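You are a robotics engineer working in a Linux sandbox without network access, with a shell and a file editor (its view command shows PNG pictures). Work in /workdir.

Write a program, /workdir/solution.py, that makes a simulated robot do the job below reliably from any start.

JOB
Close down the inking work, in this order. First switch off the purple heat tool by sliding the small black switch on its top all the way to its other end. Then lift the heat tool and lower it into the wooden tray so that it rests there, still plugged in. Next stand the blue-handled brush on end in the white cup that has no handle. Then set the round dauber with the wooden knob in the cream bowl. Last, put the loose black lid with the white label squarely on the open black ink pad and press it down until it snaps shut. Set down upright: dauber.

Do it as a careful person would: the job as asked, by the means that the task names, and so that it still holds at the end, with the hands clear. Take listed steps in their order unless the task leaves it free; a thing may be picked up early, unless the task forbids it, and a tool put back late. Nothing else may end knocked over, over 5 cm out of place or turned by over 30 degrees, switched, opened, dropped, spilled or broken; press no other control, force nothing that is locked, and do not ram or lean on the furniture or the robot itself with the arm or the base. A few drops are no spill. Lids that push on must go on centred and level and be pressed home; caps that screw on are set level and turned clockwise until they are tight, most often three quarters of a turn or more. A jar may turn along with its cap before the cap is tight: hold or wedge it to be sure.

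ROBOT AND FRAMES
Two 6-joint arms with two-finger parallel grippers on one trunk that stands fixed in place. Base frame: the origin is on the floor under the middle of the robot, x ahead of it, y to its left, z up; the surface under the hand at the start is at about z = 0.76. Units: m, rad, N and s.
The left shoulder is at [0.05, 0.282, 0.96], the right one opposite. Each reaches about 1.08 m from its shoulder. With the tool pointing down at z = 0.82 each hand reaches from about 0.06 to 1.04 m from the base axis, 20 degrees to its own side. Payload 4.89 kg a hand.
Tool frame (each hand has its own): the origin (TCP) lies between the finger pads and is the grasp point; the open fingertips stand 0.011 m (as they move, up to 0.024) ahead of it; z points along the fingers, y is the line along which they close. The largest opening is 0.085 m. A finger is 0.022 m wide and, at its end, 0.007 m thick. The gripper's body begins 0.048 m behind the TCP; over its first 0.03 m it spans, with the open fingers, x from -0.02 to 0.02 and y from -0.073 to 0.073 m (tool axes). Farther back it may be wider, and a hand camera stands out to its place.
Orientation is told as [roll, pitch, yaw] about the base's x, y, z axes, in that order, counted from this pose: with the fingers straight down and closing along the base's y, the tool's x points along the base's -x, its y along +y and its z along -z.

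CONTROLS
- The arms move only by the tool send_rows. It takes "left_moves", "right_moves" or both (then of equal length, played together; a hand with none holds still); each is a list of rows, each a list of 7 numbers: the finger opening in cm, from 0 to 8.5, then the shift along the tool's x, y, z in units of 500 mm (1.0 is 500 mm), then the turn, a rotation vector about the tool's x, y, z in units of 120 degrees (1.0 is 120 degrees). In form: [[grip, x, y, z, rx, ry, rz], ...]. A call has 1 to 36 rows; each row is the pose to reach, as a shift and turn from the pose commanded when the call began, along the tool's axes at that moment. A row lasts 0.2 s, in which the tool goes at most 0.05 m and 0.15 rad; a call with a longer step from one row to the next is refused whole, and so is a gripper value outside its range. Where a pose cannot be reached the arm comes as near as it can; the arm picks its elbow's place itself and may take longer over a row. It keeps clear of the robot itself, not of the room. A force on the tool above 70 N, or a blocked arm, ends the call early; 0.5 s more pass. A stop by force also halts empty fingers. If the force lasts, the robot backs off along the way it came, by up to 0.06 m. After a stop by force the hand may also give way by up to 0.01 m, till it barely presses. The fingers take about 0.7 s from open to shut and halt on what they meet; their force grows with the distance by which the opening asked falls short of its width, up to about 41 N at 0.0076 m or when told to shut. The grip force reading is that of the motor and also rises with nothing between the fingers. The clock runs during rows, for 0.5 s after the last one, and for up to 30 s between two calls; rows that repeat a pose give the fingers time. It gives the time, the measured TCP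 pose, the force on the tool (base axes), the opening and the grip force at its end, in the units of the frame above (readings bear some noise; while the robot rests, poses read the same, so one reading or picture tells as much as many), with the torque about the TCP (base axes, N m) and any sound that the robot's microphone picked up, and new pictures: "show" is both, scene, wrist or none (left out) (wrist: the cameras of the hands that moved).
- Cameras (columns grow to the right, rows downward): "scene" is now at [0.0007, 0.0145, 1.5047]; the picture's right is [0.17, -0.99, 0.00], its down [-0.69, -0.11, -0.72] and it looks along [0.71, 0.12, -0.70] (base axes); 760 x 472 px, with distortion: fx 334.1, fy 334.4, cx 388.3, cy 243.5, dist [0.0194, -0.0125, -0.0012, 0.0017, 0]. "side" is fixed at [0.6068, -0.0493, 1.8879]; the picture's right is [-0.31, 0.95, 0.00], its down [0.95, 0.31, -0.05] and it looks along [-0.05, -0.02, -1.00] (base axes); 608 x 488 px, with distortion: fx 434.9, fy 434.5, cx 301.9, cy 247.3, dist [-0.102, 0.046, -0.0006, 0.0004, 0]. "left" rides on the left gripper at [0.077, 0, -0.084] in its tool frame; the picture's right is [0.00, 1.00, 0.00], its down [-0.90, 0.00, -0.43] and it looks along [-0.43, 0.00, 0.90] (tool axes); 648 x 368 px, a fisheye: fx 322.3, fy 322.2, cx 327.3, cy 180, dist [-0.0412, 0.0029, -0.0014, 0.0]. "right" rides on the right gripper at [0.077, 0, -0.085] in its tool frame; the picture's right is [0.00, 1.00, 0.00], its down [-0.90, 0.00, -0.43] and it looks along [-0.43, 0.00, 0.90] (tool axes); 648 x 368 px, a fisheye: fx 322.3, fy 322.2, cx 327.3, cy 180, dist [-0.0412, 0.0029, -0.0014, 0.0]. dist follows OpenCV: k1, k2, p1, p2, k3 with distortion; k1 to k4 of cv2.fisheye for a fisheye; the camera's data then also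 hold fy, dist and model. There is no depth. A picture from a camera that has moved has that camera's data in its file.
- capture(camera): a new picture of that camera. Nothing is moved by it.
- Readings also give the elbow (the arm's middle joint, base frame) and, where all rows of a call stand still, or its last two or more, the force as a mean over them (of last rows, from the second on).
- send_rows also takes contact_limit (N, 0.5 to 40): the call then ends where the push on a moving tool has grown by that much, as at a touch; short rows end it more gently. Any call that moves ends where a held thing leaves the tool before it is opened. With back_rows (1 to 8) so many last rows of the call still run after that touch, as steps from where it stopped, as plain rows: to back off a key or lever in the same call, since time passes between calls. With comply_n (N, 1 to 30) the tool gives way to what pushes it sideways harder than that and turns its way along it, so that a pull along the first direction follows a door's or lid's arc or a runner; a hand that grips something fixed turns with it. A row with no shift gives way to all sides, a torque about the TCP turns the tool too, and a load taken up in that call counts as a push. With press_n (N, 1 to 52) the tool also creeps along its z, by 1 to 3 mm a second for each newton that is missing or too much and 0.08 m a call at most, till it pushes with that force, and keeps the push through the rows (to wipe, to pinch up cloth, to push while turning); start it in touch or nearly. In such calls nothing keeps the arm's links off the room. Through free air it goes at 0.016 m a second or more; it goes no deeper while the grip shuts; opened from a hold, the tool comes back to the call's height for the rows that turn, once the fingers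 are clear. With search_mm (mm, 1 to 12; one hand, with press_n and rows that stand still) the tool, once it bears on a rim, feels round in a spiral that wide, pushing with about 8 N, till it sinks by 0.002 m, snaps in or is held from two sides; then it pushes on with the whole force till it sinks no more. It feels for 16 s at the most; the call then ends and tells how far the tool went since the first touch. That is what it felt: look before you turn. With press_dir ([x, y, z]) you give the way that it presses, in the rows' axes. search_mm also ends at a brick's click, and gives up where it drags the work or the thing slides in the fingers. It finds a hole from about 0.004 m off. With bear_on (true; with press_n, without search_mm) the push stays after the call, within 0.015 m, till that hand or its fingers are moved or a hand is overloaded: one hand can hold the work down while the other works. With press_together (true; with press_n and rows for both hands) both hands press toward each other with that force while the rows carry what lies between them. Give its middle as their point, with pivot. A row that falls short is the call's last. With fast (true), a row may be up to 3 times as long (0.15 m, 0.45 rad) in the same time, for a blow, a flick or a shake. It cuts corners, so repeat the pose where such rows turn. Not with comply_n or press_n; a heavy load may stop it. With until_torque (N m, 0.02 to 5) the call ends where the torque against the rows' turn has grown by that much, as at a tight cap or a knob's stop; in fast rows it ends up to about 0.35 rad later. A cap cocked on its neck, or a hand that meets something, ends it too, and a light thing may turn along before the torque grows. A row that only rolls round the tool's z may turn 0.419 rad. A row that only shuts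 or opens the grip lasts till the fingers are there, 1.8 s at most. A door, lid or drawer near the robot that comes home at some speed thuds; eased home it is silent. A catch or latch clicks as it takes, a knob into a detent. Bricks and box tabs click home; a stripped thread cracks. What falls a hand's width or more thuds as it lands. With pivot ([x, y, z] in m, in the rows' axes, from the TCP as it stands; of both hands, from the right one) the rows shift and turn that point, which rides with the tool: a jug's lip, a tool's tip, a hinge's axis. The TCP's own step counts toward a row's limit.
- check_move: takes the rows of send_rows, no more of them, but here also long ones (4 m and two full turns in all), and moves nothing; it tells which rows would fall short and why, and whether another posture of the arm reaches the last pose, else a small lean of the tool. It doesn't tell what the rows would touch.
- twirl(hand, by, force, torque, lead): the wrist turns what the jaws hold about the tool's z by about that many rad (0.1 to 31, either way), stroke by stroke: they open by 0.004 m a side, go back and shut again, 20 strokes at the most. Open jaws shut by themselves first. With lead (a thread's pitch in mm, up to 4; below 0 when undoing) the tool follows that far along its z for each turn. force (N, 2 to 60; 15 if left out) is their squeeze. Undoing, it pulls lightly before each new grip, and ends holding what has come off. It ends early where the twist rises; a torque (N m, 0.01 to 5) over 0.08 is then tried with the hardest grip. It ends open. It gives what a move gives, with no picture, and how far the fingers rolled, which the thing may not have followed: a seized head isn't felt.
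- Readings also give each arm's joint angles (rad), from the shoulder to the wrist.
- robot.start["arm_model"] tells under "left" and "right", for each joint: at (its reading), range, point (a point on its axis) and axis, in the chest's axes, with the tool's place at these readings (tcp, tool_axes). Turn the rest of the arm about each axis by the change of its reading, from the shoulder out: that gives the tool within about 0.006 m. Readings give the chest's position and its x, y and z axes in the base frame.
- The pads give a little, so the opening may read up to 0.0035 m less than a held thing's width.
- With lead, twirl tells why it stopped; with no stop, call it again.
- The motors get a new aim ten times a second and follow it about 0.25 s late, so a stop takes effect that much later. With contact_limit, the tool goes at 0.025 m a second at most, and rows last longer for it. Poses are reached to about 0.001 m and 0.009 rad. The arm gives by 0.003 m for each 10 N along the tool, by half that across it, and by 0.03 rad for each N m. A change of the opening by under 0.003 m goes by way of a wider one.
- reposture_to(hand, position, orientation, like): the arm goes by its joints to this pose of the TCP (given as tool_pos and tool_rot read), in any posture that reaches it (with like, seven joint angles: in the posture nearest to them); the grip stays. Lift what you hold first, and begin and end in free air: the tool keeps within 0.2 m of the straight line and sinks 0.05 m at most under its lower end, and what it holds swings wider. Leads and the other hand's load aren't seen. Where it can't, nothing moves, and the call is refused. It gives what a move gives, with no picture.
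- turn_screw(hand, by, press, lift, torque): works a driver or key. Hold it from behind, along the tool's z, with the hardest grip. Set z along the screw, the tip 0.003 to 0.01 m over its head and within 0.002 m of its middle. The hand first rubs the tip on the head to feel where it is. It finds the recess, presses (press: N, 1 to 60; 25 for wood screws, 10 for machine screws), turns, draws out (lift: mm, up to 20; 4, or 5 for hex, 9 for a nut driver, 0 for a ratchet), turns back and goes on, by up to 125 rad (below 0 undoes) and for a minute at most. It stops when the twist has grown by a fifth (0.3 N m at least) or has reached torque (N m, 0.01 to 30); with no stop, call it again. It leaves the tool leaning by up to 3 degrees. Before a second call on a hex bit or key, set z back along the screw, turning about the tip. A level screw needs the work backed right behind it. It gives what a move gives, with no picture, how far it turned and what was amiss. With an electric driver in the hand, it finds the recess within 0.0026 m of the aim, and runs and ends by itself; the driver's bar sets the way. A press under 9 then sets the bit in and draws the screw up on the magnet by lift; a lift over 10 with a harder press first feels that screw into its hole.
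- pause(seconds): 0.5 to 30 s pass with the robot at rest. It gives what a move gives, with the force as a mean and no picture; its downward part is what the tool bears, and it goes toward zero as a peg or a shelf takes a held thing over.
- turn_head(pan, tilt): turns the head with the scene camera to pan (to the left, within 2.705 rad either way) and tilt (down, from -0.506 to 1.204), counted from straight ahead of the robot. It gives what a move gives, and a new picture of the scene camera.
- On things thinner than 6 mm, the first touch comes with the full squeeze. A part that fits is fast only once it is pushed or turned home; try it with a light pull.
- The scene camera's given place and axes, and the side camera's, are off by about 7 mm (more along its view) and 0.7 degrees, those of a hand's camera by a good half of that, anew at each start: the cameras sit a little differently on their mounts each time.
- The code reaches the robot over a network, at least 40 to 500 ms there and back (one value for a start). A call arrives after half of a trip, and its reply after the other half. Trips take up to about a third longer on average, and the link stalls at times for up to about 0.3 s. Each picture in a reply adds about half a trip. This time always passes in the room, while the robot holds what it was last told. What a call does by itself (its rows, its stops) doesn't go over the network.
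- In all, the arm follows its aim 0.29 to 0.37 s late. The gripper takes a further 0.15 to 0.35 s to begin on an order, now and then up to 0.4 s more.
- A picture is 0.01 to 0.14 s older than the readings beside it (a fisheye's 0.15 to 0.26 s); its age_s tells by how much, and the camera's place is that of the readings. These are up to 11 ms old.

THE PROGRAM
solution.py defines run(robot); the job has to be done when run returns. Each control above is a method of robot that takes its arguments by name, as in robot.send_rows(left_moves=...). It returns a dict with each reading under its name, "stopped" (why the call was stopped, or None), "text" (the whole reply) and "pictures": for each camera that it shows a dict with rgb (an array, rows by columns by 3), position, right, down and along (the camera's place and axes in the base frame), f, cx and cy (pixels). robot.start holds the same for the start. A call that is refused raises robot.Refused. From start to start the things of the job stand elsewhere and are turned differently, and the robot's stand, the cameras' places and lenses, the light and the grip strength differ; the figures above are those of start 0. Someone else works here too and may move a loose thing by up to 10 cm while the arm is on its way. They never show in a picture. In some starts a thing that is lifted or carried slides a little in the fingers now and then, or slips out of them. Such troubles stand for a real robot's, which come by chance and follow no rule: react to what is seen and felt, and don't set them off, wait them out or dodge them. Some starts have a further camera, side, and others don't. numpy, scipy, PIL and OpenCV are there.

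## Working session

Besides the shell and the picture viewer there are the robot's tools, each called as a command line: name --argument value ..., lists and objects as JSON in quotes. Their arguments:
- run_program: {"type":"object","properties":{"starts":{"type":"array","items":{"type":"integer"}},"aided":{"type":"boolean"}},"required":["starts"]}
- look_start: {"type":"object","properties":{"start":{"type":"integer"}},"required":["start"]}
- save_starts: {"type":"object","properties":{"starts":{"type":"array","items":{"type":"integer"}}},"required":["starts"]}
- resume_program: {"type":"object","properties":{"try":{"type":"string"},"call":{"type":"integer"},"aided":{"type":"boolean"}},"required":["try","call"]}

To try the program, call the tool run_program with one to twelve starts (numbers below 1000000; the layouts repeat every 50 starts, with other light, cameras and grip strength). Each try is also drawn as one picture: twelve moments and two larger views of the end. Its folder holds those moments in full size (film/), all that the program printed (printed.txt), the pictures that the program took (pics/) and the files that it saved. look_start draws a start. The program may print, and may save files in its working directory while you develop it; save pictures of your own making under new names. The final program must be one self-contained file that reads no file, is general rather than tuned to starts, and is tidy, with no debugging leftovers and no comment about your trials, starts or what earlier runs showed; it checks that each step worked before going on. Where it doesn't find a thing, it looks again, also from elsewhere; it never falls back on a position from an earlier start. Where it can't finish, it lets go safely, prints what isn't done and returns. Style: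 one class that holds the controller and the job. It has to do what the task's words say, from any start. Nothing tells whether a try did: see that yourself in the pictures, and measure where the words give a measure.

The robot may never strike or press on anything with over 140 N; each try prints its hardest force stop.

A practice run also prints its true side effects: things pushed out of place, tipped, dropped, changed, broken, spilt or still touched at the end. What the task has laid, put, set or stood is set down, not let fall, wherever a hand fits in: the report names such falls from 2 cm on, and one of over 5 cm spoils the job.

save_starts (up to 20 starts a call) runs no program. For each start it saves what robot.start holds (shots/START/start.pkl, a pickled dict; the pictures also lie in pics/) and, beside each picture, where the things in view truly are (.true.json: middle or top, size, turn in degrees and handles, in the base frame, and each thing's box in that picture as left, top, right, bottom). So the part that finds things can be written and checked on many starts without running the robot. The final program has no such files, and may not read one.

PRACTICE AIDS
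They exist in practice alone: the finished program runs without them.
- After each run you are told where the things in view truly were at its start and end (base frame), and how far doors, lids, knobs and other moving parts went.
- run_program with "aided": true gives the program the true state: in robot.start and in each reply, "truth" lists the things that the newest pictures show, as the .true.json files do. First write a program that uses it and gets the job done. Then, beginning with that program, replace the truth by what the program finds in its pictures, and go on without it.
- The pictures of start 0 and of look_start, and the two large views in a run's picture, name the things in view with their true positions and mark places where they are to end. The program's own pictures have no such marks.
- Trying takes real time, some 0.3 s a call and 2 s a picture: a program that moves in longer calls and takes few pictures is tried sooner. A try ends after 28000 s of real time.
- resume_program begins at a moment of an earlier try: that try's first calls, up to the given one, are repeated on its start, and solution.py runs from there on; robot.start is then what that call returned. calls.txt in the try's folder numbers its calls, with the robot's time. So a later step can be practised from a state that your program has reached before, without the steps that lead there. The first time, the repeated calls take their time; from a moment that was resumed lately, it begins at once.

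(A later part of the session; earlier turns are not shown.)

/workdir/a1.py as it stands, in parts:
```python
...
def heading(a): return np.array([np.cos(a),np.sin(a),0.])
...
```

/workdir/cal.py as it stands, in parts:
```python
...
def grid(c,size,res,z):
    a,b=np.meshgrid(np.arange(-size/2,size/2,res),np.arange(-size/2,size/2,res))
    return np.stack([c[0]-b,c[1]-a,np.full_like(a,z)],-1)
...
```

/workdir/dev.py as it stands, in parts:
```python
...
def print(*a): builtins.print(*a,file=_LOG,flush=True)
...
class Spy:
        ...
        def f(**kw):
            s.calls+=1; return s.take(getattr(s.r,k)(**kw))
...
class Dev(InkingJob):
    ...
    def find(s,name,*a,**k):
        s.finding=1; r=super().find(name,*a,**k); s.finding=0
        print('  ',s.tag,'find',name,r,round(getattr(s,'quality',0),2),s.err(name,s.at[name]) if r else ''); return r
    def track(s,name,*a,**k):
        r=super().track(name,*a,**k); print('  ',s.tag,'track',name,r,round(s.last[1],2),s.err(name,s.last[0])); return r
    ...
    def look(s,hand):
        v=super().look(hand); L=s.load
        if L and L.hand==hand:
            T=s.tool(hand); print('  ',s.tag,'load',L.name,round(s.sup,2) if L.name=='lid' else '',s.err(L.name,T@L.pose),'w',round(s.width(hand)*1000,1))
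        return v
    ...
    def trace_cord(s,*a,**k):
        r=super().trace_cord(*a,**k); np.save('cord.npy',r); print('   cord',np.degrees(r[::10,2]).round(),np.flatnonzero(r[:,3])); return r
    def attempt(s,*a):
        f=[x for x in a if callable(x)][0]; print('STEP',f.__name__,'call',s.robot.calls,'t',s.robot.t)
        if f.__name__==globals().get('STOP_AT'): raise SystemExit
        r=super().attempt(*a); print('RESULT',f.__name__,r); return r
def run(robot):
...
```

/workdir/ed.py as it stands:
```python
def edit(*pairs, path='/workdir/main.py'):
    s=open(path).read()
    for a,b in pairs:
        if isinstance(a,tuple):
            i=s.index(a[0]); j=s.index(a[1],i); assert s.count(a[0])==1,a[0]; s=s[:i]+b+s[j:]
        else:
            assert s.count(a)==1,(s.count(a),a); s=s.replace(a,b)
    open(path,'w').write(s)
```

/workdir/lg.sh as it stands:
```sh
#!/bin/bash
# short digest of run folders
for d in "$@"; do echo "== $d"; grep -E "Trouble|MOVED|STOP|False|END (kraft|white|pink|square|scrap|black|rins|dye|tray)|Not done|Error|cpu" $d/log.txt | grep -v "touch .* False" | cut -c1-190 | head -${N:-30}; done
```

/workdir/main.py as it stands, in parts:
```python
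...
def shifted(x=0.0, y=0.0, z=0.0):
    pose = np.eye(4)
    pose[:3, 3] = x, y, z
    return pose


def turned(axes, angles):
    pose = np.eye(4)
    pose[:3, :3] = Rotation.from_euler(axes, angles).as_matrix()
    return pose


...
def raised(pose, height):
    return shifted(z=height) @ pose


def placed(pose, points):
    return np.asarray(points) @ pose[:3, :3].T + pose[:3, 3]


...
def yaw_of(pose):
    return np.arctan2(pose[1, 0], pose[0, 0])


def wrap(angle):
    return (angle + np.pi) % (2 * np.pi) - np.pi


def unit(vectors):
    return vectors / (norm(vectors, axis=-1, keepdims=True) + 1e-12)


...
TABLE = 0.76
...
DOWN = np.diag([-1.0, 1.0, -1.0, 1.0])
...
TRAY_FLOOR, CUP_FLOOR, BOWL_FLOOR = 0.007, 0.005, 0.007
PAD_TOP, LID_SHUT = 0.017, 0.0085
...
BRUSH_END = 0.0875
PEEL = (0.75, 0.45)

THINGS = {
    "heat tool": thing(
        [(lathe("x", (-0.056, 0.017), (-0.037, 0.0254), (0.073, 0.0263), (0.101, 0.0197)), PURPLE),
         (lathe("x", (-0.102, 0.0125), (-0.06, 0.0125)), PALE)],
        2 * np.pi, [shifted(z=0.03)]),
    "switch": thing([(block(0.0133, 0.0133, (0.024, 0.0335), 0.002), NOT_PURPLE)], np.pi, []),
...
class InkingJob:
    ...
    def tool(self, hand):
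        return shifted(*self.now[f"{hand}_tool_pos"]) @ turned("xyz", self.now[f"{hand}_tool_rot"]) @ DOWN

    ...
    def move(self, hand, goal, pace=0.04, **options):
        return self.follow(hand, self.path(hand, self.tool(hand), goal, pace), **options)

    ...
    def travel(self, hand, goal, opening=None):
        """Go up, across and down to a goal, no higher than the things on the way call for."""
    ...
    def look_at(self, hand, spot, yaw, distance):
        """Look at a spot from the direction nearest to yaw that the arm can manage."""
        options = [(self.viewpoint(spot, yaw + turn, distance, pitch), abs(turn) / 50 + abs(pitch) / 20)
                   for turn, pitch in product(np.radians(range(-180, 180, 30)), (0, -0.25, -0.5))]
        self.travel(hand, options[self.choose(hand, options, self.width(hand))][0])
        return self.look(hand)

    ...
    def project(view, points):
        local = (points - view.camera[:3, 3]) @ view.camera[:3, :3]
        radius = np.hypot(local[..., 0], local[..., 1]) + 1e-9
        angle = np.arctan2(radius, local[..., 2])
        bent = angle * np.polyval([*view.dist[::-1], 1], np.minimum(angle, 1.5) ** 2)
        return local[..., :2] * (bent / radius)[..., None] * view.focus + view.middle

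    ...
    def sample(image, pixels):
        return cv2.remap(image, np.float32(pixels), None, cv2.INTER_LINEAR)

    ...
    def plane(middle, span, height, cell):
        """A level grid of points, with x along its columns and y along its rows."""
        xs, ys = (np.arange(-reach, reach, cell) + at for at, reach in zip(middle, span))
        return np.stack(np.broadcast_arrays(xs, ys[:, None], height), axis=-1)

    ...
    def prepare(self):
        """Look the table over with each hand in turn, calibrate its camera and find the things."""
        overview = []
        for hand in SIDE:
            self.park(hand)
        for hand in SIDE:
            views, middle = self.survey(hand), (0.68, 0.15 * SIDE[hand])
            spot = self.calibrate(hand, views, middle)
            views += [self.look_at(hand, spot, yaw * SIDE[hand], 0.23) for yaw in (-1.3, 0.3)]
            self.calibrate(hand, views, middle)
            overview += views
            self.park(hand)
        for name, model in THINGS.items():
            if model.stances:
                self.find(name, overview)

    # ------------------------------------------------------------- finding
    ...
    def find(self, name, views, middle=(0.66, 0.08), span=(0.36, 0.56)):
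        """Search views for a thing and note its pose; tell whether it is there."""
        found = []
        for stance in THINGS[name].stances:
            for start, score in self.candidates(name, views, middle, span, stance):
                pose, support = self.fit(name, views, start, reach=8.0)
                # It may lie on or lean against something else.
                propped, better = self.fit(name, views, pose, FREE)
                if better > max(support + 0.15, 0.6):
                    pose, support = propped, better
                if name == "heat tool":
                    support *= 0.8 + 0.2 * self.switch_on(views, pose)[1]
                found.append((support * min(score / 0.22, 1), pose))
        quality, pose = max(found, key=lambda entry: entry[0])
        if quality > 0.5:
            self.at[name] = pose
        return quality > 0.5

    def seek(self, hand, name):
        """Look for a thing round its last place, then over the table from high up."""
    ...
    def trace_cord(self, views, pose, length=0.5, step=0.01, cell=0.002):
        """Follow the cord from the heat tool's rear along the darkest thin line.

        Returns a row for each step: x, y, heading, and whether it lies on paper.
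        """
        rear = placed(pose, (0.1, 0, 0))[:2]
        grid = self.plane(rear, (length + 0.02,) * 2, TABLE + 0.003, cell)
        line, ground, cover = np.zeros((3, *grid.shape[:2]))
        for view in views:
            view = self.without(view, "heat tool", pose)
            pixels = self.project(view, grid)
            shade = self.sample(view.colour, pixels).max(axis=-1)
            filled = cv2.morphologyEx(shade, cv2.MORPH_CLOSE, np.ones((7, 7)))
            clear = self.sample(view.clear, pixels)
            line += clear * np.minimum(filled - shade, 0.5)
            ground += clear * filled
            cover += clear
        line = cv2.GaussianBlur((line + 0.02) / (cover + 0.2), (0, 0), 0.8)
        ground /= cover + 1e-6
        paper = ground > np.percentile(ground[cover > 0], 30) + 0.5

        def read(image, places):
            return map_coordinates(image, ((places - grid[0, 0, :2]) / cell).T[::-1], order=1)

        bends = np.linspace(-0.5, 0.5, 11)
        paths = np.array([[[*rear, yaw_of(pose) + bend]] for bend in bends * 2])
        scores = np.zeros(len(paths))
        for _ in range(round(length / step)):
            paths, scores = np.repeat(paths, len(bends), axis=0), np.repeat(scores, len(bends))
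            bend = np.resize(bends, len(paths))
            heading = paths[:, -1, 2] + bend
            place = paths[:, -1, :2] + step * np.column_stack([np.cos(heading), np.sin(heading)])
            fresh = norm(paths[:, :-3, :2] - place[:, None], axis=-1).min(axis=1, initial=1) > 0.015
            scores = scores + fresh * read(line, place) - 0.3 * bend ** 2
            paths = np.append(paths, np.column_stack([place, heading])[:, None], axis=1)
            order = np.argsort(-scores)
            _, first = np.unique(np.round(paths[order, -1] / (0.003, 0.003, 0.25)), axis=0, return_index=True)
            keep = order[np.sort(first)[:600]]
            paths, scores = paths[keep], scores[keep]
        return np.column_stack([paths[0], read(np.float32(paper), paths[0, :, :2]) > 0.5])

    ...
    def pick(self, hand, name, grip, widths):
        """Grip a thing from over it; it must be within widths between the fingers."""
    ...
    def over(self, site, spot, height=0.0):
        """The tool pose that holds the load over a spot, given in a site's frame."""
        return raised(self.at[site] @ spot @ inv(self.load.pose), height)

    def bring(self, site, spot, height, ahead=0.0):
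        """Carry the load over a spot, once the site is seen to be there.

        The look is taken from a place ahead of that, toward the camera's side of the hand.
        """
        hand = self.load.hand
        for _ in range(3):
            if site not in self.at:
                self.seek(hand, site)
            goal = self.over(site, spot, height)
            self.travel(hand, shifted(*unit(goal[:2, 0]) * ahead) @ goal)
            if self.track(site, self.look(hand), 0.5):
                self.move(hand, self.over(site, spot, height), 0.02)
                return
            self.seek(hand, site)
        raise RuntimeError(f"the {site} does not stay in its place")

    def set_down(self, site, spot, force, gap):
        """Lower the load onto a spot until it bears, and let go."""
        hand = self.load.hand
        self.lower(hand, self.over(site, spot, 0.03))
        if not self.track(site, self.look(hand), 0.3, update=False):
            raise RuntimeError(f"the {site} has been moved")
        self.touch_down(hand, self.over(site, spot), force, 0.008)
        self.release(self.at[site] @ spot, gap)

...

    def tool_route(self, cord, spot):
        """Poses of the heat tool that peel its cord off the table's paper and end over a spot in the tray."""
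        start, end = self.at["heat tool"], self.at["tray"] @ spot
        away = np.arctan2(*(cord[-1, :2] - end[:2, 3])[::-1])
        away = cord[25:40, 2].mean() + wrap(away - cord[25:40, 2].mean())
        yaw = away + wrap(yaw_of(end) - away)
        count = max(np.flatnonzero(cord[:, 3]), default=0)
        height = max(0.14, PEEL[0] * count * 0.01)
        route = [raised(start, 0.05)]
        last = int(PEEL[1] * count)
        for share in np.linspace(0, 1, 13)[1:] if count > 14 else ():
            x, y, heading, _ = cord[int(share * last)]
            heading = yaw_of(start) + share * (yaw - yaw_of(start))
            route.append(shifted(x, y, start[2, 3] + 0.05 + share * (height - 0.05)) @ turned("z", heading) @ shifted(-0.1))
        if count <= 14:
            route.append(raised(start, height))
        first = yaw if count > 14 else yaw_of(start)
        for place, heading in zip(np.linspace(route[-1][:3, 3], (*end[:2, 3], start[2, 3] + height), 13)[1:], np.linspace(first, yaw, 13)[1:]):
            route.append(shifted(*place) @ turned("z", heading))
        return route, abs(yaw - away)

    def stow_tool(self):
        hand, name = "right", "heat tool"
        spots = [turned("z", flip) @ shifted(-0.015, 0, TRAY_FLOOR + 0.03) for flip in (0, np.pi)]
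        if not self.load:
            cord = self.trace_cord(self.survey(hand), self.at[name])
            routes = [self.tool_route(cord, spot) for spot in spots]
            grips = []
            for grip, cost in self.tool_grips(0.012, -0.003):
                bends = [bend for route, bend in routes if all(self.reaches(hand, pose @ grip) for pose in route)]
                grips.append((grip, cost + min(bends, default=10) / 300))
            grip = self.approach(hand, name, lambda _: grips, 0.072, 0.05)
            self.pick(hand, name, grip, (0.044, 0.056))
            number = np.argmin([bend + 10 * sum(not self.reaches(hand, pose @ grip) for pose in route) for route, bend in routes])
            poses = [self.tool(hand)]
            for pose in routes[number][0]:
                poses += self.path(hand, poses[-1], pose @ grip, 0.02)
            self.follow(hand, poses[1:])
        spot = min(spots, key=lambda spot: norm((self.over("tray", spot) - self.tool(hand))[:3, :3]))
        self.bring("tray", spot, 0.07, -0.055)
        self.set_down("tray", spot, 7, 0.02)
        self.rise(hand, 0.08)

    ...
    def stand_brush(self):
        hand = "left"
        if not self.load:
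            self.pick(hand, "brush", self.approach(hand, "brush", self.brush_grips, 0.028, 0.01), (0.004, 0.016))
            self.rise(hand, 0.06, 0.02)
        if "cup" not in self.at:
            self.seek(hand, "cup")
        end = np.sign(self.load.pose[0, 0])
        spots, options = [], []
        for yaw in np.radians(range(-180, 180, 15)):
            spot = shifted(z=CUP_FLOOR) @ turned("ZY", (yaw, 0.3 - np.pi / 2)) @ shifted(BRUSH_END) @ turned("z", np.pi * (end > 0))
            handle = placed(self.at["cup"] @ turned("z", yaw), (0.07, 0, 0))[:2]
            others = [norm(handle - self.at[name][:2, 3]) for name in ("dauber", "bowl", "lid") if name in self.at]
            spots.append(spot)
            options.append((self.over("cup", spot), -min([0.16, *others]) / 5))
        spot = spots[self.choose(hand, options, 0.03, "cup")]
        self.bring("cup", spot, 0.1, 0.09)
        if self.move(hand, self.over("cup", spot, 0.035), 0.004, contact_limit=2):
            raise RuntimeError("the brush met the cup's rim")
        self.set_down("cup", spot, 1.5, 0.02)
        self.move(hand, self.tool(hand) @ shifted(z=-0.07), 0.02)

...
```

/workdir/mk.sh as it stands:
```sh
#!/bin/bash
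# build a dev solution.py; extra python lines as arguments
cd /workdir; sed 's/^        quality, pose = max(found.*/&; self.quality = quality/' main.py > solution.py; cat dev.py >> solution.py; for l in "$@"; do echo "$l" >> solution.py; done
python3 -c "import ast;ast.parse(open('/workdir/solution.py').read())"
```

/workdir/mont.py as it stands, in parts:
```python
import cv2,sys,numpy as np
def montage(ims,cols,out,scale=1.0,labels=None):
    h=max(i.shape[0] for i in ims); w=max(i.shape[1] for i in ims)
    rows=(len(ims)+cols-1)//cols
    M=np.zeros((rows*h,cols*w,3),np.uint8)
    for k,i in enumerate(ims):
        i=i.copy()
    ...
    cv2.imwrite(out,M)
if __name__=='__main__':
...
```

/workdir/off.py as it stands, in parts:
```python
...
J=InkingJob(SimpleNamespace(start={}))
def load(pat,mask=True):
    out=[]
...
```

View /workdir/v/a.png

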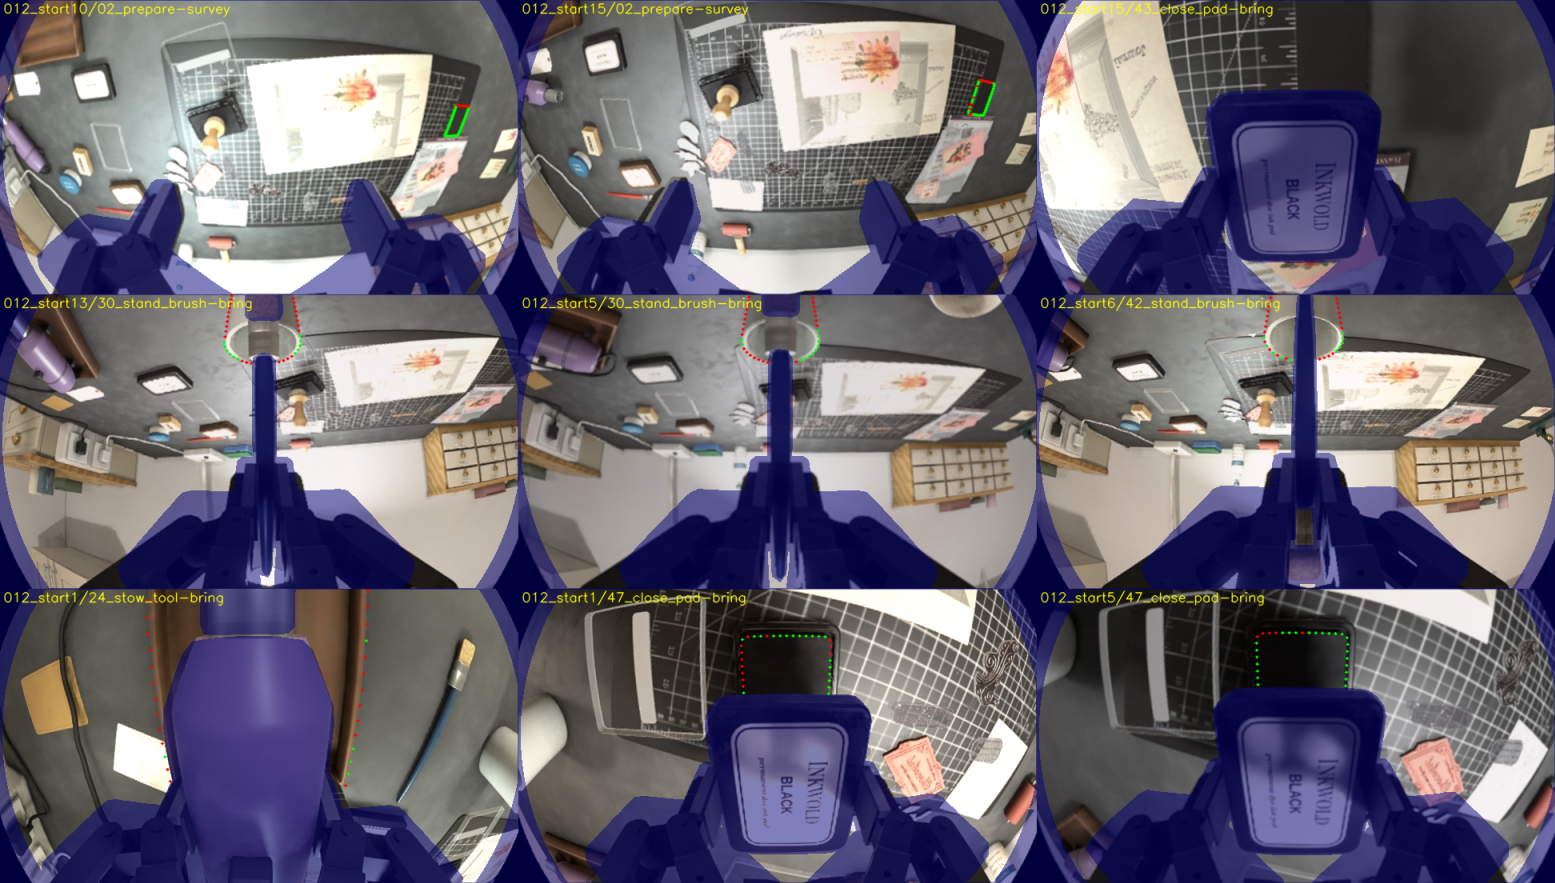

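```bash
cd /workdir && cat > cordv.py <<'E'
from off import *
def top(vs,mid=(0.66,-0.32),span=(0.33,0.3),cell=0.0012):
    g=J.plane(mid,span,TABLE+0.003,cell); acc=0; cov=1e-6
    for v in vs:
        px=J.project(v,g); c=J.sample(v.clear,px)[...,None]*1.0; acc=acc+J.sample(v.rgb,px)*c; cov=cov+c
    return np.uint8(np.clip((acc/cov/255)**0.7*255,0,255))[...,::-1].copy(),g,cell
ims=[];labs=[]
for d in sys.argv[1:]:
    vs=load(d+'/*stow_tool-survey')[:4]; im,g,cell=top(vs); c=np.load(f'runs/{d}/cord.npy')
    P=lambda p:tuple(np.int32((np.array(p[:2])-g[0,0,:2])/cell).tolist())
    for r in c: cv2.circle(im,P(r),2,(0,0,255) if r[3] else (0,255,0),-1)
    e=load(d+'/*stow_tool-set_down')[-1]; T=e.tool@e.load['pose']; cv2.arrowedLine(im,P(placed(T,(-0.1,0,0))),P(placed(T,(0.1,0,0))),(255,255,0),2)
    ims.append(im[::-1].copy()); labs.append(d)
montage(ims,3,'v/a.png',0.9,labs)
E
timeout 300 python3 cordv.py 012_start1 012_start5 012_start10 012_start13 012_start14 012_start15; grep -h "   cord" runs/012_start{1,5,10,13,14,15}/log.txt
```

```text
   cord [  48.  -66. -129. -135. -227. -169.] []
   cord [  31.  -84. -153. -158. -239. -193.] [44 45 46 47]
   cord [  29.  -91. -172. -172. -258. -212.] []
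   cord [-100. -146. -191. -197. -277. -197.] []
   cord [ -99. -128. -179. -196. -277. -196.] []
   cord [-117. -122. -180. -202. -243. -283.] []
```

View /workdir/v/a.png

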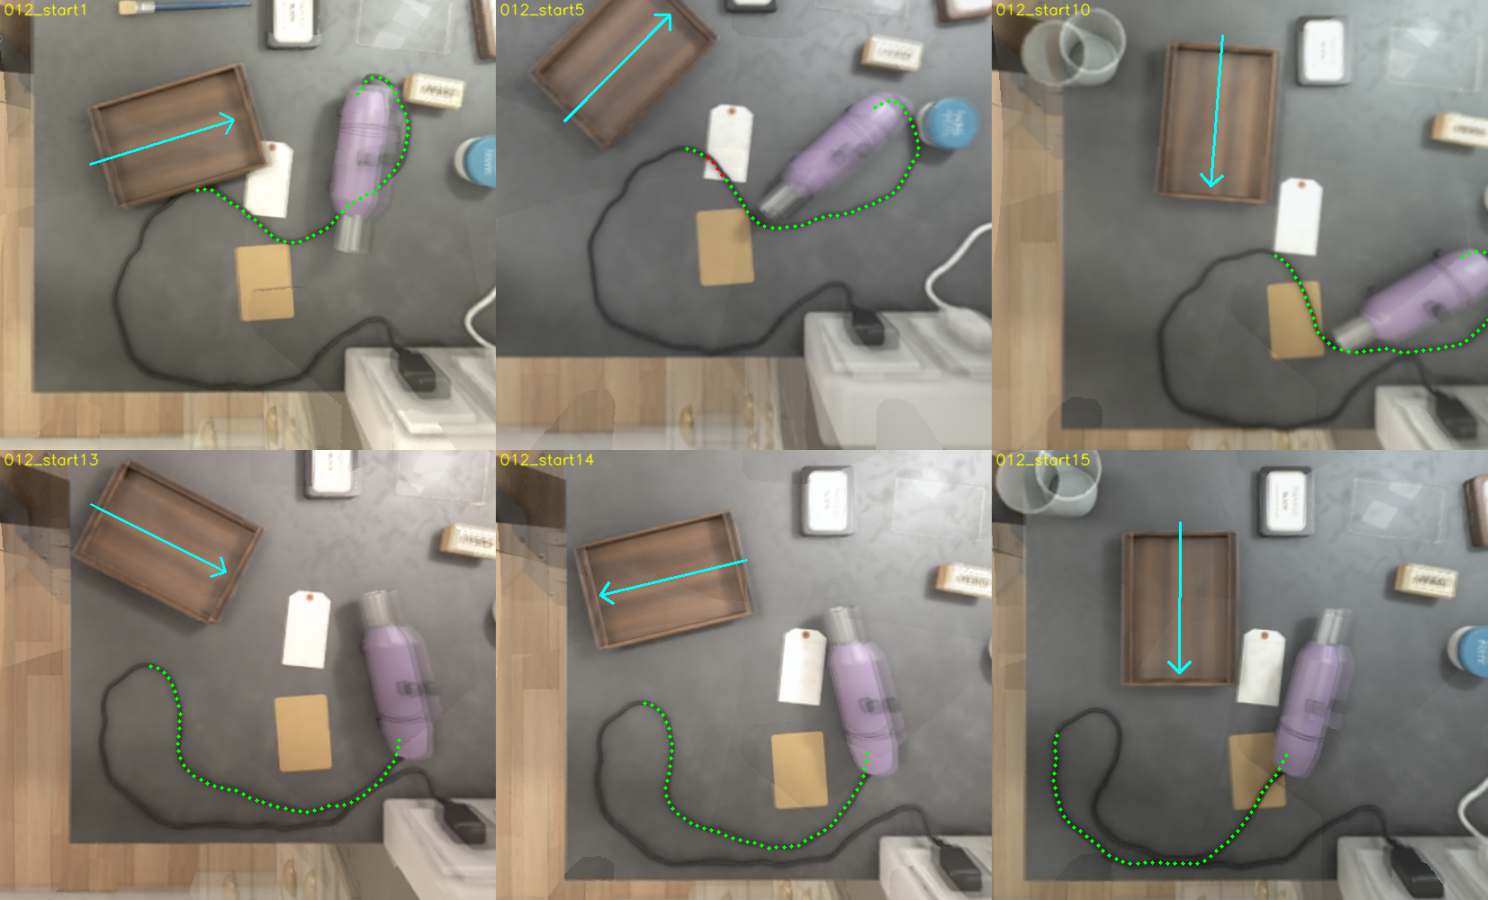

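```bash
cd /workdir && python3 - <<'E'
from ed import edit
edit(
('shifted(-0.015, 0, TRAY_FLOOR + 0.03)','shifted(-0.008, 0, TRAY_FLOOR + 0.03)'),
('self.bring("tray", spot, 0.07, -0.055)','self.bring("tray", spot, 0.07, 0.04)'),
('self.set_down("tray", spot, 7, 0.02)','self.set_down("tray", spot, 5, 0.02)'),
('''if better > max(support + 0.15, 0.6):''','''if better > max(support + 0.15, 0.6) and propped[2, 3] > TABLE - 0.002:'''),
('''        for name, model in THINGS.items():
            if model.stances:
                self.find(name, overview)
''','''        for name in ("heat tool", "tray", "brush", "cup", "bowl", "dauber", "lid"):
            self.find(name, overview)
        if "dauber" in self.at and self.at["dauber"][2, 3] > TABLE + PAD_TOP / 2:
            self.find("pad", overview, self.at["dauber"][:2, 3], (0.03, 0.03))
'''),
(('''    def bring(self''','''    def set_down('''),'''    def confirm(self, hand, site, glance):
        """See that a site is still at its place in the view that glance takes, or else find it again."""
        for _ in range(3):
            if site in self.at and self.track(site, glance(), 0.5):
                return
            self.seek(hand, site)
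        raise RuntimeError(f"the {site} does not stay in its place")

    def bring(self, site, spot, height, ahead=0.0):
        """Carry the load over a spot, looking at the site from a little ahead on the camera's side."""
        hand = self.load.hand

        def glance():
            goal = self.over(site, spot, height)
            self.travel(hand, shifted(*unit(goal[:2, 0]) * ahead) @ goal)
            return self.look(hand)

        self.confirm(hand, site, glance)
        self.move(hand, self.over(site, spot, height), 0.02)

'''),
('''        self.bring("cup", spot, 0.1, 0.09)
''','''        yaw = yaw_of(self.over("cup", spot) @ DOWN)
        self.confirm(hand, "cup", lambda: self.look_at(hand, placed(self.at["cup"], (0, 0, 0.04)), yaw, 0.24))
        self.travel(hand, self.over("cup", spot, 0.1))
'''),
('''        if not self.load:
            self.pick(hand, "lid",''','''        if not self.load:
            self.confirm(hand, "pad", lambda: self.look_at(hand, self.at["pad"][:3, 3], 0, 0.2))
            self.pick(hand, "lid",'''),
('''        Returns a row for each step: x, y, heading, and whether it lies on paper.''','''        Returns a row for each step: x, y and heading.'''),
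('''        line, ground, cover = np.zeros((3, *grid.shape[:2]))''','''        line, cover = np.zeros((2, *grid.shape[:2]))'''),
('''            ground += clear * filled
''',''),
(('''        ground /= cover''','''        bends = np.linspace'''),''),
('''            scores = scores + fresh * read(line, place) - 0.3 * bend ** 2
''','''            darkness = map_coordinates(line, ((place - grid[0, 0, :2]) / cell).T[::-1], order=1)
            scores = scores + fresh * darkness - 0.3 * bend ** 2
'''),
('''        return np.column_stack([paths[0], read(np.float32(paper), paths[0, :, :2]) > 0.5])''','''        return paths[0]'''),
(('''    def tool_route(''','''    def stow_tool('''),'''    def tool_route(self, cord, spot):
        """Poses of the heat tool on its way to a spot in the tray, and how sharply the cord bends there.

        The cord is peeled up off the table and laid down again, so that it does not sweep things along.
        """
        start, end = self.at["heat tool"], self.at["tray"] @ spot
        rear = placed(end, (0.1, 0, 0))[:2]
        lengths = np.arange(len(cord)) * 0.01
        last = np.argmax(np.append(lengths > norm(cord[:, :2] - rear, axis=1) + PEEL[0], True)[:len(cord)]) or len(cord) - 1
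        onward = cord[25:40, 2].mean()
        away = onward + wrap(PEEL[3] - onward)
        yaw = away + wrap(yaw_of(end) - away)
        height = max(PEEL[1] * lengths[last], 0.14)
        route = [raised(start, 0.06)]
        for share in np.linspace(0, 1, 13)[1:]:
            x, y, _ = cord[int(share * last * PEEL[2])]
            route.append(shifted(x, y, start[2, 3] + 0.06 + share * (height - 0.06))
                         @ turned("z", yaw_of(start) + share * (yaw - yaw_of(start))) @ shifted(-0.1))
        return route + [raised(end, 0.1)], abs(yaw - away)

'''),
('''PEEL = (0.75, 0.45)''','''PEEL = (0.03, 0.85, 1.0, -1.9)'''),
)
edit(("print('   cord',np.degrees(r[::10,2]).round(),np.flatnonzero(r[:,3]))","print('   cord',np.degrees(r[::10,2]).round())"),
("        if f.__name__==globals().get('STOP_AT'): raise SystemExit","        if f.__name__==globals().get('STOP_AT'):\n            s.look_at('right',(0.62,-0.3,TABLE),0,0.42); s.look_at('right',(0.62,-0.3,TABLE),-1.6,0.42); raise SystemExit"),
path='dev.py')
E
sed -i 's/(0,0,255) if r\[3\] else (0,255,0)/(0,255,0)/; s/ims.append(im\[::-1\].copy()); labs.append(d)/ims+=[im[::-1].copy(),top(load(d+"\/*_",False)[-2:])[0][::-1].copy()]; labs+=[d,"end"]/; s/montage(ims,3,.v\/a.png.,0.9/montage(ims,4,"v\/a.png",0.62/' cordv.py; ./mk.sh "STOP_AT='stand_brush'"
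```

```text
(no output)
```

run_program --starts '[1,2,5,56,60,11]' --aided true

```text
start 1: the program ran to its end; ended at 206 s after 106 calls; force stops 0; side effects: none; picture: runs/013_start1/film.png
truly, at the start (base frame, m): heat tool switch middle [0.796, -0.243, 0.82], slid to 0.012 (shut 0.0, open 0.012); heat tool middle [0.796, -0.244, 0.788], turned 83.0 degrees; tray for finished cards middle [0.57, -0.202, 0.773], turned -164.0 degrees; wash brush middle [0.578, -0.028, 0.765], turned 2.0 degrees; rinsing cup middle [0.572, 0.098, 0.8], turned -2.0 degrees; ink dauber middle [0.81, 0.191, 0.814], turned -90.0 degrees; dye bowl middle [0.413, 0.179, 0.782], turned -86.0 degrees; black ink pad middle [0.81, 0.191, 0.771], turned -74.0 degrees; white tag middle [0.69, -0.26, 0.76], turned -96.0 degrees; square acrylic block middle [0.702, 0.178, 0.77], turned -77.0 degrees; long lettering stamp middle [0.702, 0.178, 0.764], turned 103.0 degrees; heat tool cord middle [0.689, -0.37, 0.766]; ink pad lid middle [0.72, -0.04, 0.766], turned -90.0 degrees; kraft backing card middle [0.685, -0.4, 0.76], turned -86.0 degrees; pink ledger card middle [0.766, 0.383, 0.763], turned -82.0 degrees
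truly, at the end (base frame, m): heat tool switch middle [0.576, -0.201, 0.826], slid to -0.0 (shut 0.0, open 0.012); heat tool middle [0.563, -0.205, 0.794], turned 17.0 degrees; tray for finished cards middle [0.57, -0.202, 0.773], turned -164.0 degrees; wash brush middle [0.578, -0.028, 0.765], turned 2.0 degrees; rinsing cup middle [0.572, 0.098, 0.8], turned -2.0 degrees; ink dauber middle [0.81, 0.191, 0.814], turned -90.0 degrees; dye bowl middle [0.413, 0.179, 0.782], turned -86.0 degrees; black ink pad middle [0.81, 0.191, 0.771], turned -74.0 degrees; white tag middle [0.69, -0.26, 0.76], turned -96.0 degrees; heat tool cord middle [0.591, -0.415, 0.766]; kraft backing card middle [0.685, -0.4, 0.76], turned -86.0 degrees; heat tool plug middle [0.845, -0.473, 0.835], turned 180.0 degrees; ink pad lid middle [0.72, -0.04, 0.766], turned -90.0 degrees; wooden stamp middle [0.9, -0.145, 0.772], turned -10.0 degrees
truly, parts that move: heat tool switch slides from 0 (shut) to 12 (open) mm: 12 at the start, -0 to 12 on the way, -0 at the end

start 2: the program ran to its end; ended at 1699 s after 720 calls; force stops 0; side effects: card tray tipped; card tray was pushed out of place; picture: runs/013_start2/film.png
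truly, at the start (base frame, m): heat tool switch middle [0.805, -0.321, 0.82], slid to 0.012 (shut 0.0, open 0.012); heat tool middle [0.804, -0.322, 0.788], turned 11.0 degrees; tray for finished cards middle [0.545, -0.072, 0.772], turned -61.0 degrees; wash brush middle [0.649, 0.126, 0.765], turned 172.0 degrees; rinsing cup middle [0.411, 0.199, 0.8], turned -81.0 degrees; ink dauber middle [0.81, 0.241, 0.814], turned -90.0 degrees; dye bowl middle [0.603, 0.537, 0.782], turned -87.0 degrees; black ink pad middle [0.81, 0.241, 0.771], turned -74.0 degrees; kraft backing card middle [0.685, -0.35, 0.76], turned -86.0 degrees; white tag middle [0.69, -0.21, 0.76], turned -96.0 degrees; heat tool cord middle [0.695, -0.389, 0.768]; heat tool plug middle [0.845, -0.423, 0.835], turned 180.0 degrees; ink pad lid middle [0.72, 0.01, 0.766], turned -90.0 degrees; square acrylic block middle [0.702, 0.228, 0.77], turned -77.0 degrees; task lamp plug middle [0.955, -0.423, 0.835], turned 180.0 degrees; long lettering stamp middle [0.702, 0.228, 0.764], turned 103.0 degrees
truly, at the end (base frame, m): heat tool switch middle [0.638, -0.068, 0.821], slid to 0.0 (shut 0.0, open 0.012); heat tool middle [0.639, -0.081, 0.789], turned 88.0 degrees; tray for finished cards middle [0.304, -0.151, 0.012], turned -135.0 degrees; wash brush middle [0.652, 0.121, 0.766], turned 176.0 degrees; rinsing cup middle [0.407, 0.178, 0.8], turned -84.0 degrees; ink dauber middle [0.81, 0.241, 0.814], turned -90.0 degrees; dye bowl middle [0.603, 0.537, 0.782], turned -87.0 degrees; black ink pad middle [0.81, 0.241, 0.771], turned -74.0 degrees; kraft backing card middle [0.632, -0.326, 0.76], turned -15.0 degrees
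truly, parts that move: heat tool switch slides from 0 (shut) to 12 (open) mm: 12 at the start, -0 to 12 on the way, 0 at the end

start 5: the program ran to its end; ended at 212 s after 106 calls; force stops 0; side effects: none; picture: runs/013_start5/film.png
truly, at the start (base frame, m): heat tool switch middle [0.762, -0.228, 0.82], slid to 0.012 (shut 0.0, open 0.012); heat tool middle [0.761, -0.228, 0.788], turned 42.0 degrees; tray for finished cards middle [0.503, -0.098, 0.772], turned -135.0 degrees; wash brush middle [0.35, 0.308, 0.765], turned -90.0 degrees; rinsing cup middle [0.517, 0.23, 0.8], turned -174.0 degrees; ink dauber middle [0.759, 0.241, 0.814], turned -90.0 degrees; dye bowl middle [0.432, 0.417, 0.782], turned -83.0 degrees; black ink pad middle [0.759, 0.241, 0.771], turned -74.0 degrees; square acrylic block middle [0.652, 0.229, 0.77], turned -77.0 degrees; long lettering stamp middle [0.652, 0.229, 0.764], turned 103.0 degrees; white tag middle [0.64, -0.21, 0.76], turned -96.0 degrees; pink ledger card middle [0.715, 0.433, 0.763], turned -82.0 degrees; ink pad lid middle [0.67, 0.01, 0.766], turned -90.0 degrees; heat tool cord middle [0.665, -0.336, 0.765]
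truly, at the end (base frame, m): heat tool switch middle [0.505, -0.108, 0.828], slid to 0.0 (shut 0.0, open 0.012); heat tool middle [0.51, -0.095, 0.796], turned -134.0 degrees; tray for finished cards middle [0.503, -0.098, 0.772], turned -135.0 degrees; wash brush middle [0.35, 0.308, 0.765], turned -90.0 degrees; rinsing cup middle [0.517, 0.23, 0.8], turned -174.0 degrees; ink dauber middle [0.759, 0.241, 0.814], turned -90.0 degrees; dye bowl middle [0.432, 0.417, 0.782], turned -83.0 degrees; black ink pad middle [0.759, 0.241, 0.771], turned -74.0 degrees; heat tool cord middle [0.527, -0.309, 0.775]; white tag middle [0.64, -0.21, 0.76], turned -96.0 degrees; kraft backing card middle [0.635, -0.35, 0.76], turned -86.0 degrees; heat tool plug middle [0.795, -0.423, 0.835], turned 180.0 degrees; task lamp plug middle [0.905, -0.423, 0.835], turned 180.0 degrees; ink pad lid middle [0.67, 0.01, 0.766], turned -90.0 degrees; wooden stamp middle [0.85, -0.095, 0.772], turned -10.0 degrees; paste pot lid middle [0.921, -0.184, 0.788], turned -92.0 degrees
truly, parts that move: heat tool switch slides from 0 (shut) to 12 (open) mm: 12 at the start, -0 to 12 on the way, 0 at the end

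start 56: the program ran to its end; ended at 216 s after 109 calls; force stops 0; side effects: none; picture: runs/013_start56/film.png
truly, at the start (base frame, m): heat tool switch middle [0.8, -0.312, 0.82], slid to 0.012 (shut 0.0, open 0.012); heat tool middle [0.799, -0.312, 0.788], turned 38.0 degrees; tray for finished cards middle [0.516, -0.163, 0.772], turned -172.0 degrees; wash brush middle [0.526, 0.012, 0.765], turned 140.0 degrees; rinsing cup middle [0.581, 0.255, 0.8], turned -119.0 degrees; ink dauber middle [0.81, 0.191, 0.814], turned -90.0 degrees; dye bowl middle [0.448, 0.398, 0.782], turned -21.0 degrees; black ink pad middle [0.81, 0.191, 0.771], turned -74.0 degrees; kraft backing card middle [0.685, -0.4, 0.76], turned -86.0 degrees; heat tool cord middle [0.708, -0.404, 0.765]; white tag middle [0.69, -0.26, 0.76], turned -96.0 degrees; heat tool plug middle [0.845, -0.473, 0.835], turned 180.0 degrees; square acrylic block middle [0.702, 0.178, 0.77], turned -77.0 degrees; long lettering stamp middle [0.702, 0.178, 0.764], turned 103.0 degrees
truly, at the end (base frame, m): heat tool switch middle [0.522, -0.163, 0.826], slid to -0.0 (shut 0.0, open 0.012); heat tool middle [0.509, -0.165, 0.794], turned 8.0 degrees; tray for finished cards middle [0.516, -0.163, 0.772], turned -172.0 degrees; wash brush middle [0.526, 0.012, 0.765], turned 140.0 degrees; rinsing cup middle [0.581, 0.255, 0.8], turned -119.0 degrees; ink dauber middle [0.81, 0.191, 0.814], turned -90.0 degrees; dye bowl middle [0.448, 0.398, 0.782], turned -21.0 degrees; black ink pad middle [0.81, 0.191, 0.771], turned -74.0 degrees; white tag middle [0.69, -0.26, 0.76], turned -96.0 degrees; heat tool cord middle [0.575, -0.402, 0.765]; kraft backing card middle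 [0.688, -0.397, 0.76], turned -86.0 degrees; heat tool plug middle [0.845, -0.473, 0.835], turned 180.0 degrees; ink pad lid middle [0.72, -0.04, 0.766], turned -90.0 degrees; wooden stamp middle [0.9, -0.145, 0.772], turned -10.0 degrees
truly, parts that move: heat tool switch slides from 0 (shut) to 12 (open) mm: 12 at the start, -0 to 12 on the way, -0 at the end

start 60: the program ran to its end; ended at 209 s after 104 calls; force stops 0; side effects: none; picture: runs/013_start60/film.png
truly, at the start (base frame, m): heat tool switch middle [0.873, -0.41, 0.82], slid to 0.012 (shut 0.0, open 0.012); heat tool middle [0.872, -0.411, 0.788], turned 29.0 degrees; tray for finished cards middle [0.63, -0.185, 0.772], turned 86.0 degrees; wash brush middle [0.587, 0.1, 0.765], turned 111.0 degrees; rinsing cup middle [0.463, -0.101, 0.8], turned 63.0 degrees; ink dauber middle [0.859, 0.141, 0.814], turned -90.0 degrees; dye bowl middle [0.528, 0.298, 0.782], turned 85.0 degrees; black ink pad middle [0.859, 0.141, 0.771], turned -74.0 degrees; square acrylic block middle [0.752, 0.129, 0.77], turned -77.0 degrees; long lettering stamp middle [0.752, 0.129, 0.764], turned 103.0 degrees; pink ledger card middle [0.815, 0.333, 0.763], turned -82.0 degrees; scrap paper sheet middle [0.855, 0.372, 0.763]
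truly, at the end (base frame, m): heat tool switch middle [0.63, -0.192, 0.826], slid to 0.0 (shut 0.0, open 0.012); heat tool middle [0.631, -0.179, 0.794], turned -94.0 degrees; tray for finished cards middle [0.63, -0.186, 0.772], turned 86.0 degrees; wash brush middle [0.587, 0.1, 0.765], turned 111.0 degrees; rinsing cup middle [0.463, -0.101, 0.8], turned 63.0 degrees; ink dauber middle [0.859, 0.141, 0.814], turned -90.0 degrees; dye bowl middle [0.528, 0.298, 0.782], turned 85.0 degrees; black ink pad middle [0.859, 0.141, 0.771], turned -74.0 degrees; white tag middle [0.74, -0.31, 0.76], turned -96.0 degrees; heat tool cord middle [0.654, -0.486, 0.772]; ink pad lid middle [0.77, -0.09, 0.766], turned -90.0 degrees; kraft backing card middle [0.662, -0.487, 0.76], turned -71.0 degrees; heat tool plug middle [0.895, -0.523, 0.835], turned 180.0 degrees
truly, parts that move: heat tool switch slides from 0 (shut) to 12 (open) mm: 12 at the start, -0 to 12 on the way, 0 at the end

start 11: the program ran to its end; ended at 290 s after 131 calls; force stops 0; side effects: none; picture: runs/013_start11/film.png
truly, at the start (base frame, m): heat tool switch middle [0.825, -0.349, 0.82], slid to 0.012 (shut 0.0, open 0.012); heat tool middle [0.824, -0.35, 0.788], turned 12.0 degrees; tray for finished cards middle [0.454, -0.179, 0.772], turned 98.0 degrees; wash brush middle [0.414, 0.108, 0.765], turned -114.0 degrees; rinsing cup middle [0.551, 0.03, 0.8], turned -8.0 degrees; ink dauber middle [0.81, 0.191, 0.814], turned -90.0 degrees; dye bowl middle [0.444, 0.36, 0.782], turned -146.0 degrees; black ink pad middle [0.81, 0.191, 0.771], turned -74.0 degrees; white tag middle [0.69, -0.26, 0.76], turned -96.0 degrees; kraft backing card middle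 [0.685, -0.4, 0.76], turned -86.0 degrees; heat tool cord middle [0.713, -0.432, 0.766]; square acrylic block middle [0.702, 0.178, 0.77], turned -77.0 degrees; heat tool plug middle [0.845, -0.473, 0.835], turned 180.0 degrees; long lettering stamp middle [0.702, 0.178, 0.764], turned 103.0 degrees; ink pad lid middle [0.72, -0.04, 0.766], turned -90.0 degrees
truly, at the end (base frame, m): heat tool switch middle [0.456, -0.184, 0.826], slid to 0.0 (shut 0.0, open 0.012); heat tool middle [0.454, -0.171, 0.794], turned -82.0 degrees; tray for finished cards middle [0.454, -0.179, 0.772], turned 98.0 degrees; wash brush middle [0.414, 0.108, 0.765], turned -114.0 degrees; rinsing cup middle [0.551, 0.03, 0.8], turned -8.0 degrees; ink dauber middle [0.81, 0.191, 0.814], turned -90.0 degrees; dye bowl middle [0.444, 0.36, 0.782], turned -146.0 degrees; black ink pad middle [0.81, 0.191, 0.771], turned -74.0 degrees; white tag middle [0.69, -0.26, 0.76], turned -96.0 degrees; heat tool cord middle [0.586, -0.418, 0.772]; kraft backing card middle [0.623, -0.406, 0.76], turned -73.0 degrees; heat tool plug middle [0.845, -0.473, 0.835], turned 180.0 degrees; ink pad lid middle [0.72, -0.04, 0.766], turned -90.0 degrees; wooden stamp middle [0.9, -0.145, 0.772], turned -10.0 degrees
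truly, parts that move: heat tool switch slides from 0 (shut) to 12 (open) mm: 12 at the start, -0 to 12 on the way, 0 at the end
```

```bash
cd /workdir && N=9 ./lg.sh runs/013_start* && timeout 300 python3 cordv.py $(cd runs; ls -d 013_start*)
```

```text
== runs/013_start1
cpu 34 t 206.3 pics 29
== runs/013_start11
   23 c80 pick-descend track heat tool False 0.33 err [ 0.8 -0.   0. ] -1.1 tilt 0
Trouble: the heat tool has been moved.
   24 c84 is_in_tray-look_at track heat tool False 0.0 err [0.4 0.2 0. ] -0.6 tilt 0
   MOVED kraft backing card [0.685, -0.4, 0.76] -86.0 -> [0.622, -0.399, 0.76] -73.0 0
   MOVED kraft backing card [0.622, -0.399, 0.76] -73.0 -> [0.623, -0.406, 0.76] -73.0 0
END kraft backing card moved 62 turned 13 [0.623, -0.406, 0.76] 0 
cpu 36 t 289.6 pics 37
== runs/013_start2
   MOVED kraft backing card [0.685, -0.35, 0.76] -86.0 -> [0.702, -0.337, 0.76] -81.0 0
   MOVED kraft backing card [0.702, -0.337, 0.76] -81.0 -> [0.665, -0.342, 0.76] -62.0 0
   MOVED kraft backing card [0.665, -0.342, 0.76] -62.0 -> [0.661, -0.331, 0.76] -57.0 0
   24 c89 confirm-glance track tray False 0.16 err [1.6 1.1 0.5] 1.6 tilt 0
   MOVED white tag [0.69, -0.21, 0.76] -96.0 -> [0.695, -0.203, 0.76] -96.0 0
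   MOVED kraft backing card [0.659, -0.333, 0.76] -58.0 -> [0.65, -0.294, 0.76] -56.0 0
   MOVED white tag [0.695, -0.203, 0.76] -96.0 -> [0.701, -0.194, 0.76] -96.0 0
   MOVED kraft backing card [0.65, -0.294, 0.76] -56.0 -> [0.647, -0.274, 0.76] -59.0 0
   27 c98 seek-look_at find tray False 0.13 
== runs/013_start5
cpu 33 t 211.8 pics 29
== runs/013_start56
   MOVED kraft backing card [0.685, -0.4, 0.76] -86.0 -> [0.688, -0.397, 0.76] -86.0 0
END kraft backing card moved 4 turned 0 [0.688, -0.397, 0.76] 0 
cpu 34 t 216.2 pics 29
== runs/013_start60
   MOVED kraft backing card [0.735, -0.45, 0.76] -86.0 -> [0.684, -0.449, 0.76] -75.0 0
   MOVED kraft backing card [0.684, -0.449, 0.76] -75.0 -> [0.687, -0.458, 0.76] -74.0 0
   MOVED kraft backing card [0.687, -0.458, 0.76] -74.0 -> [0.683, -0.47, 0.76] -75.0 0
   MOVED kraft backing card [0.683, -0.47, 0.76] -75.0 -> [0.662, -0.487, 0.76] -71.0 0
END kraft backing card moved 82 turned 15 [0.662, -0.487, 0.76] 0 
cpu 34 t 209.1 pics 29
```

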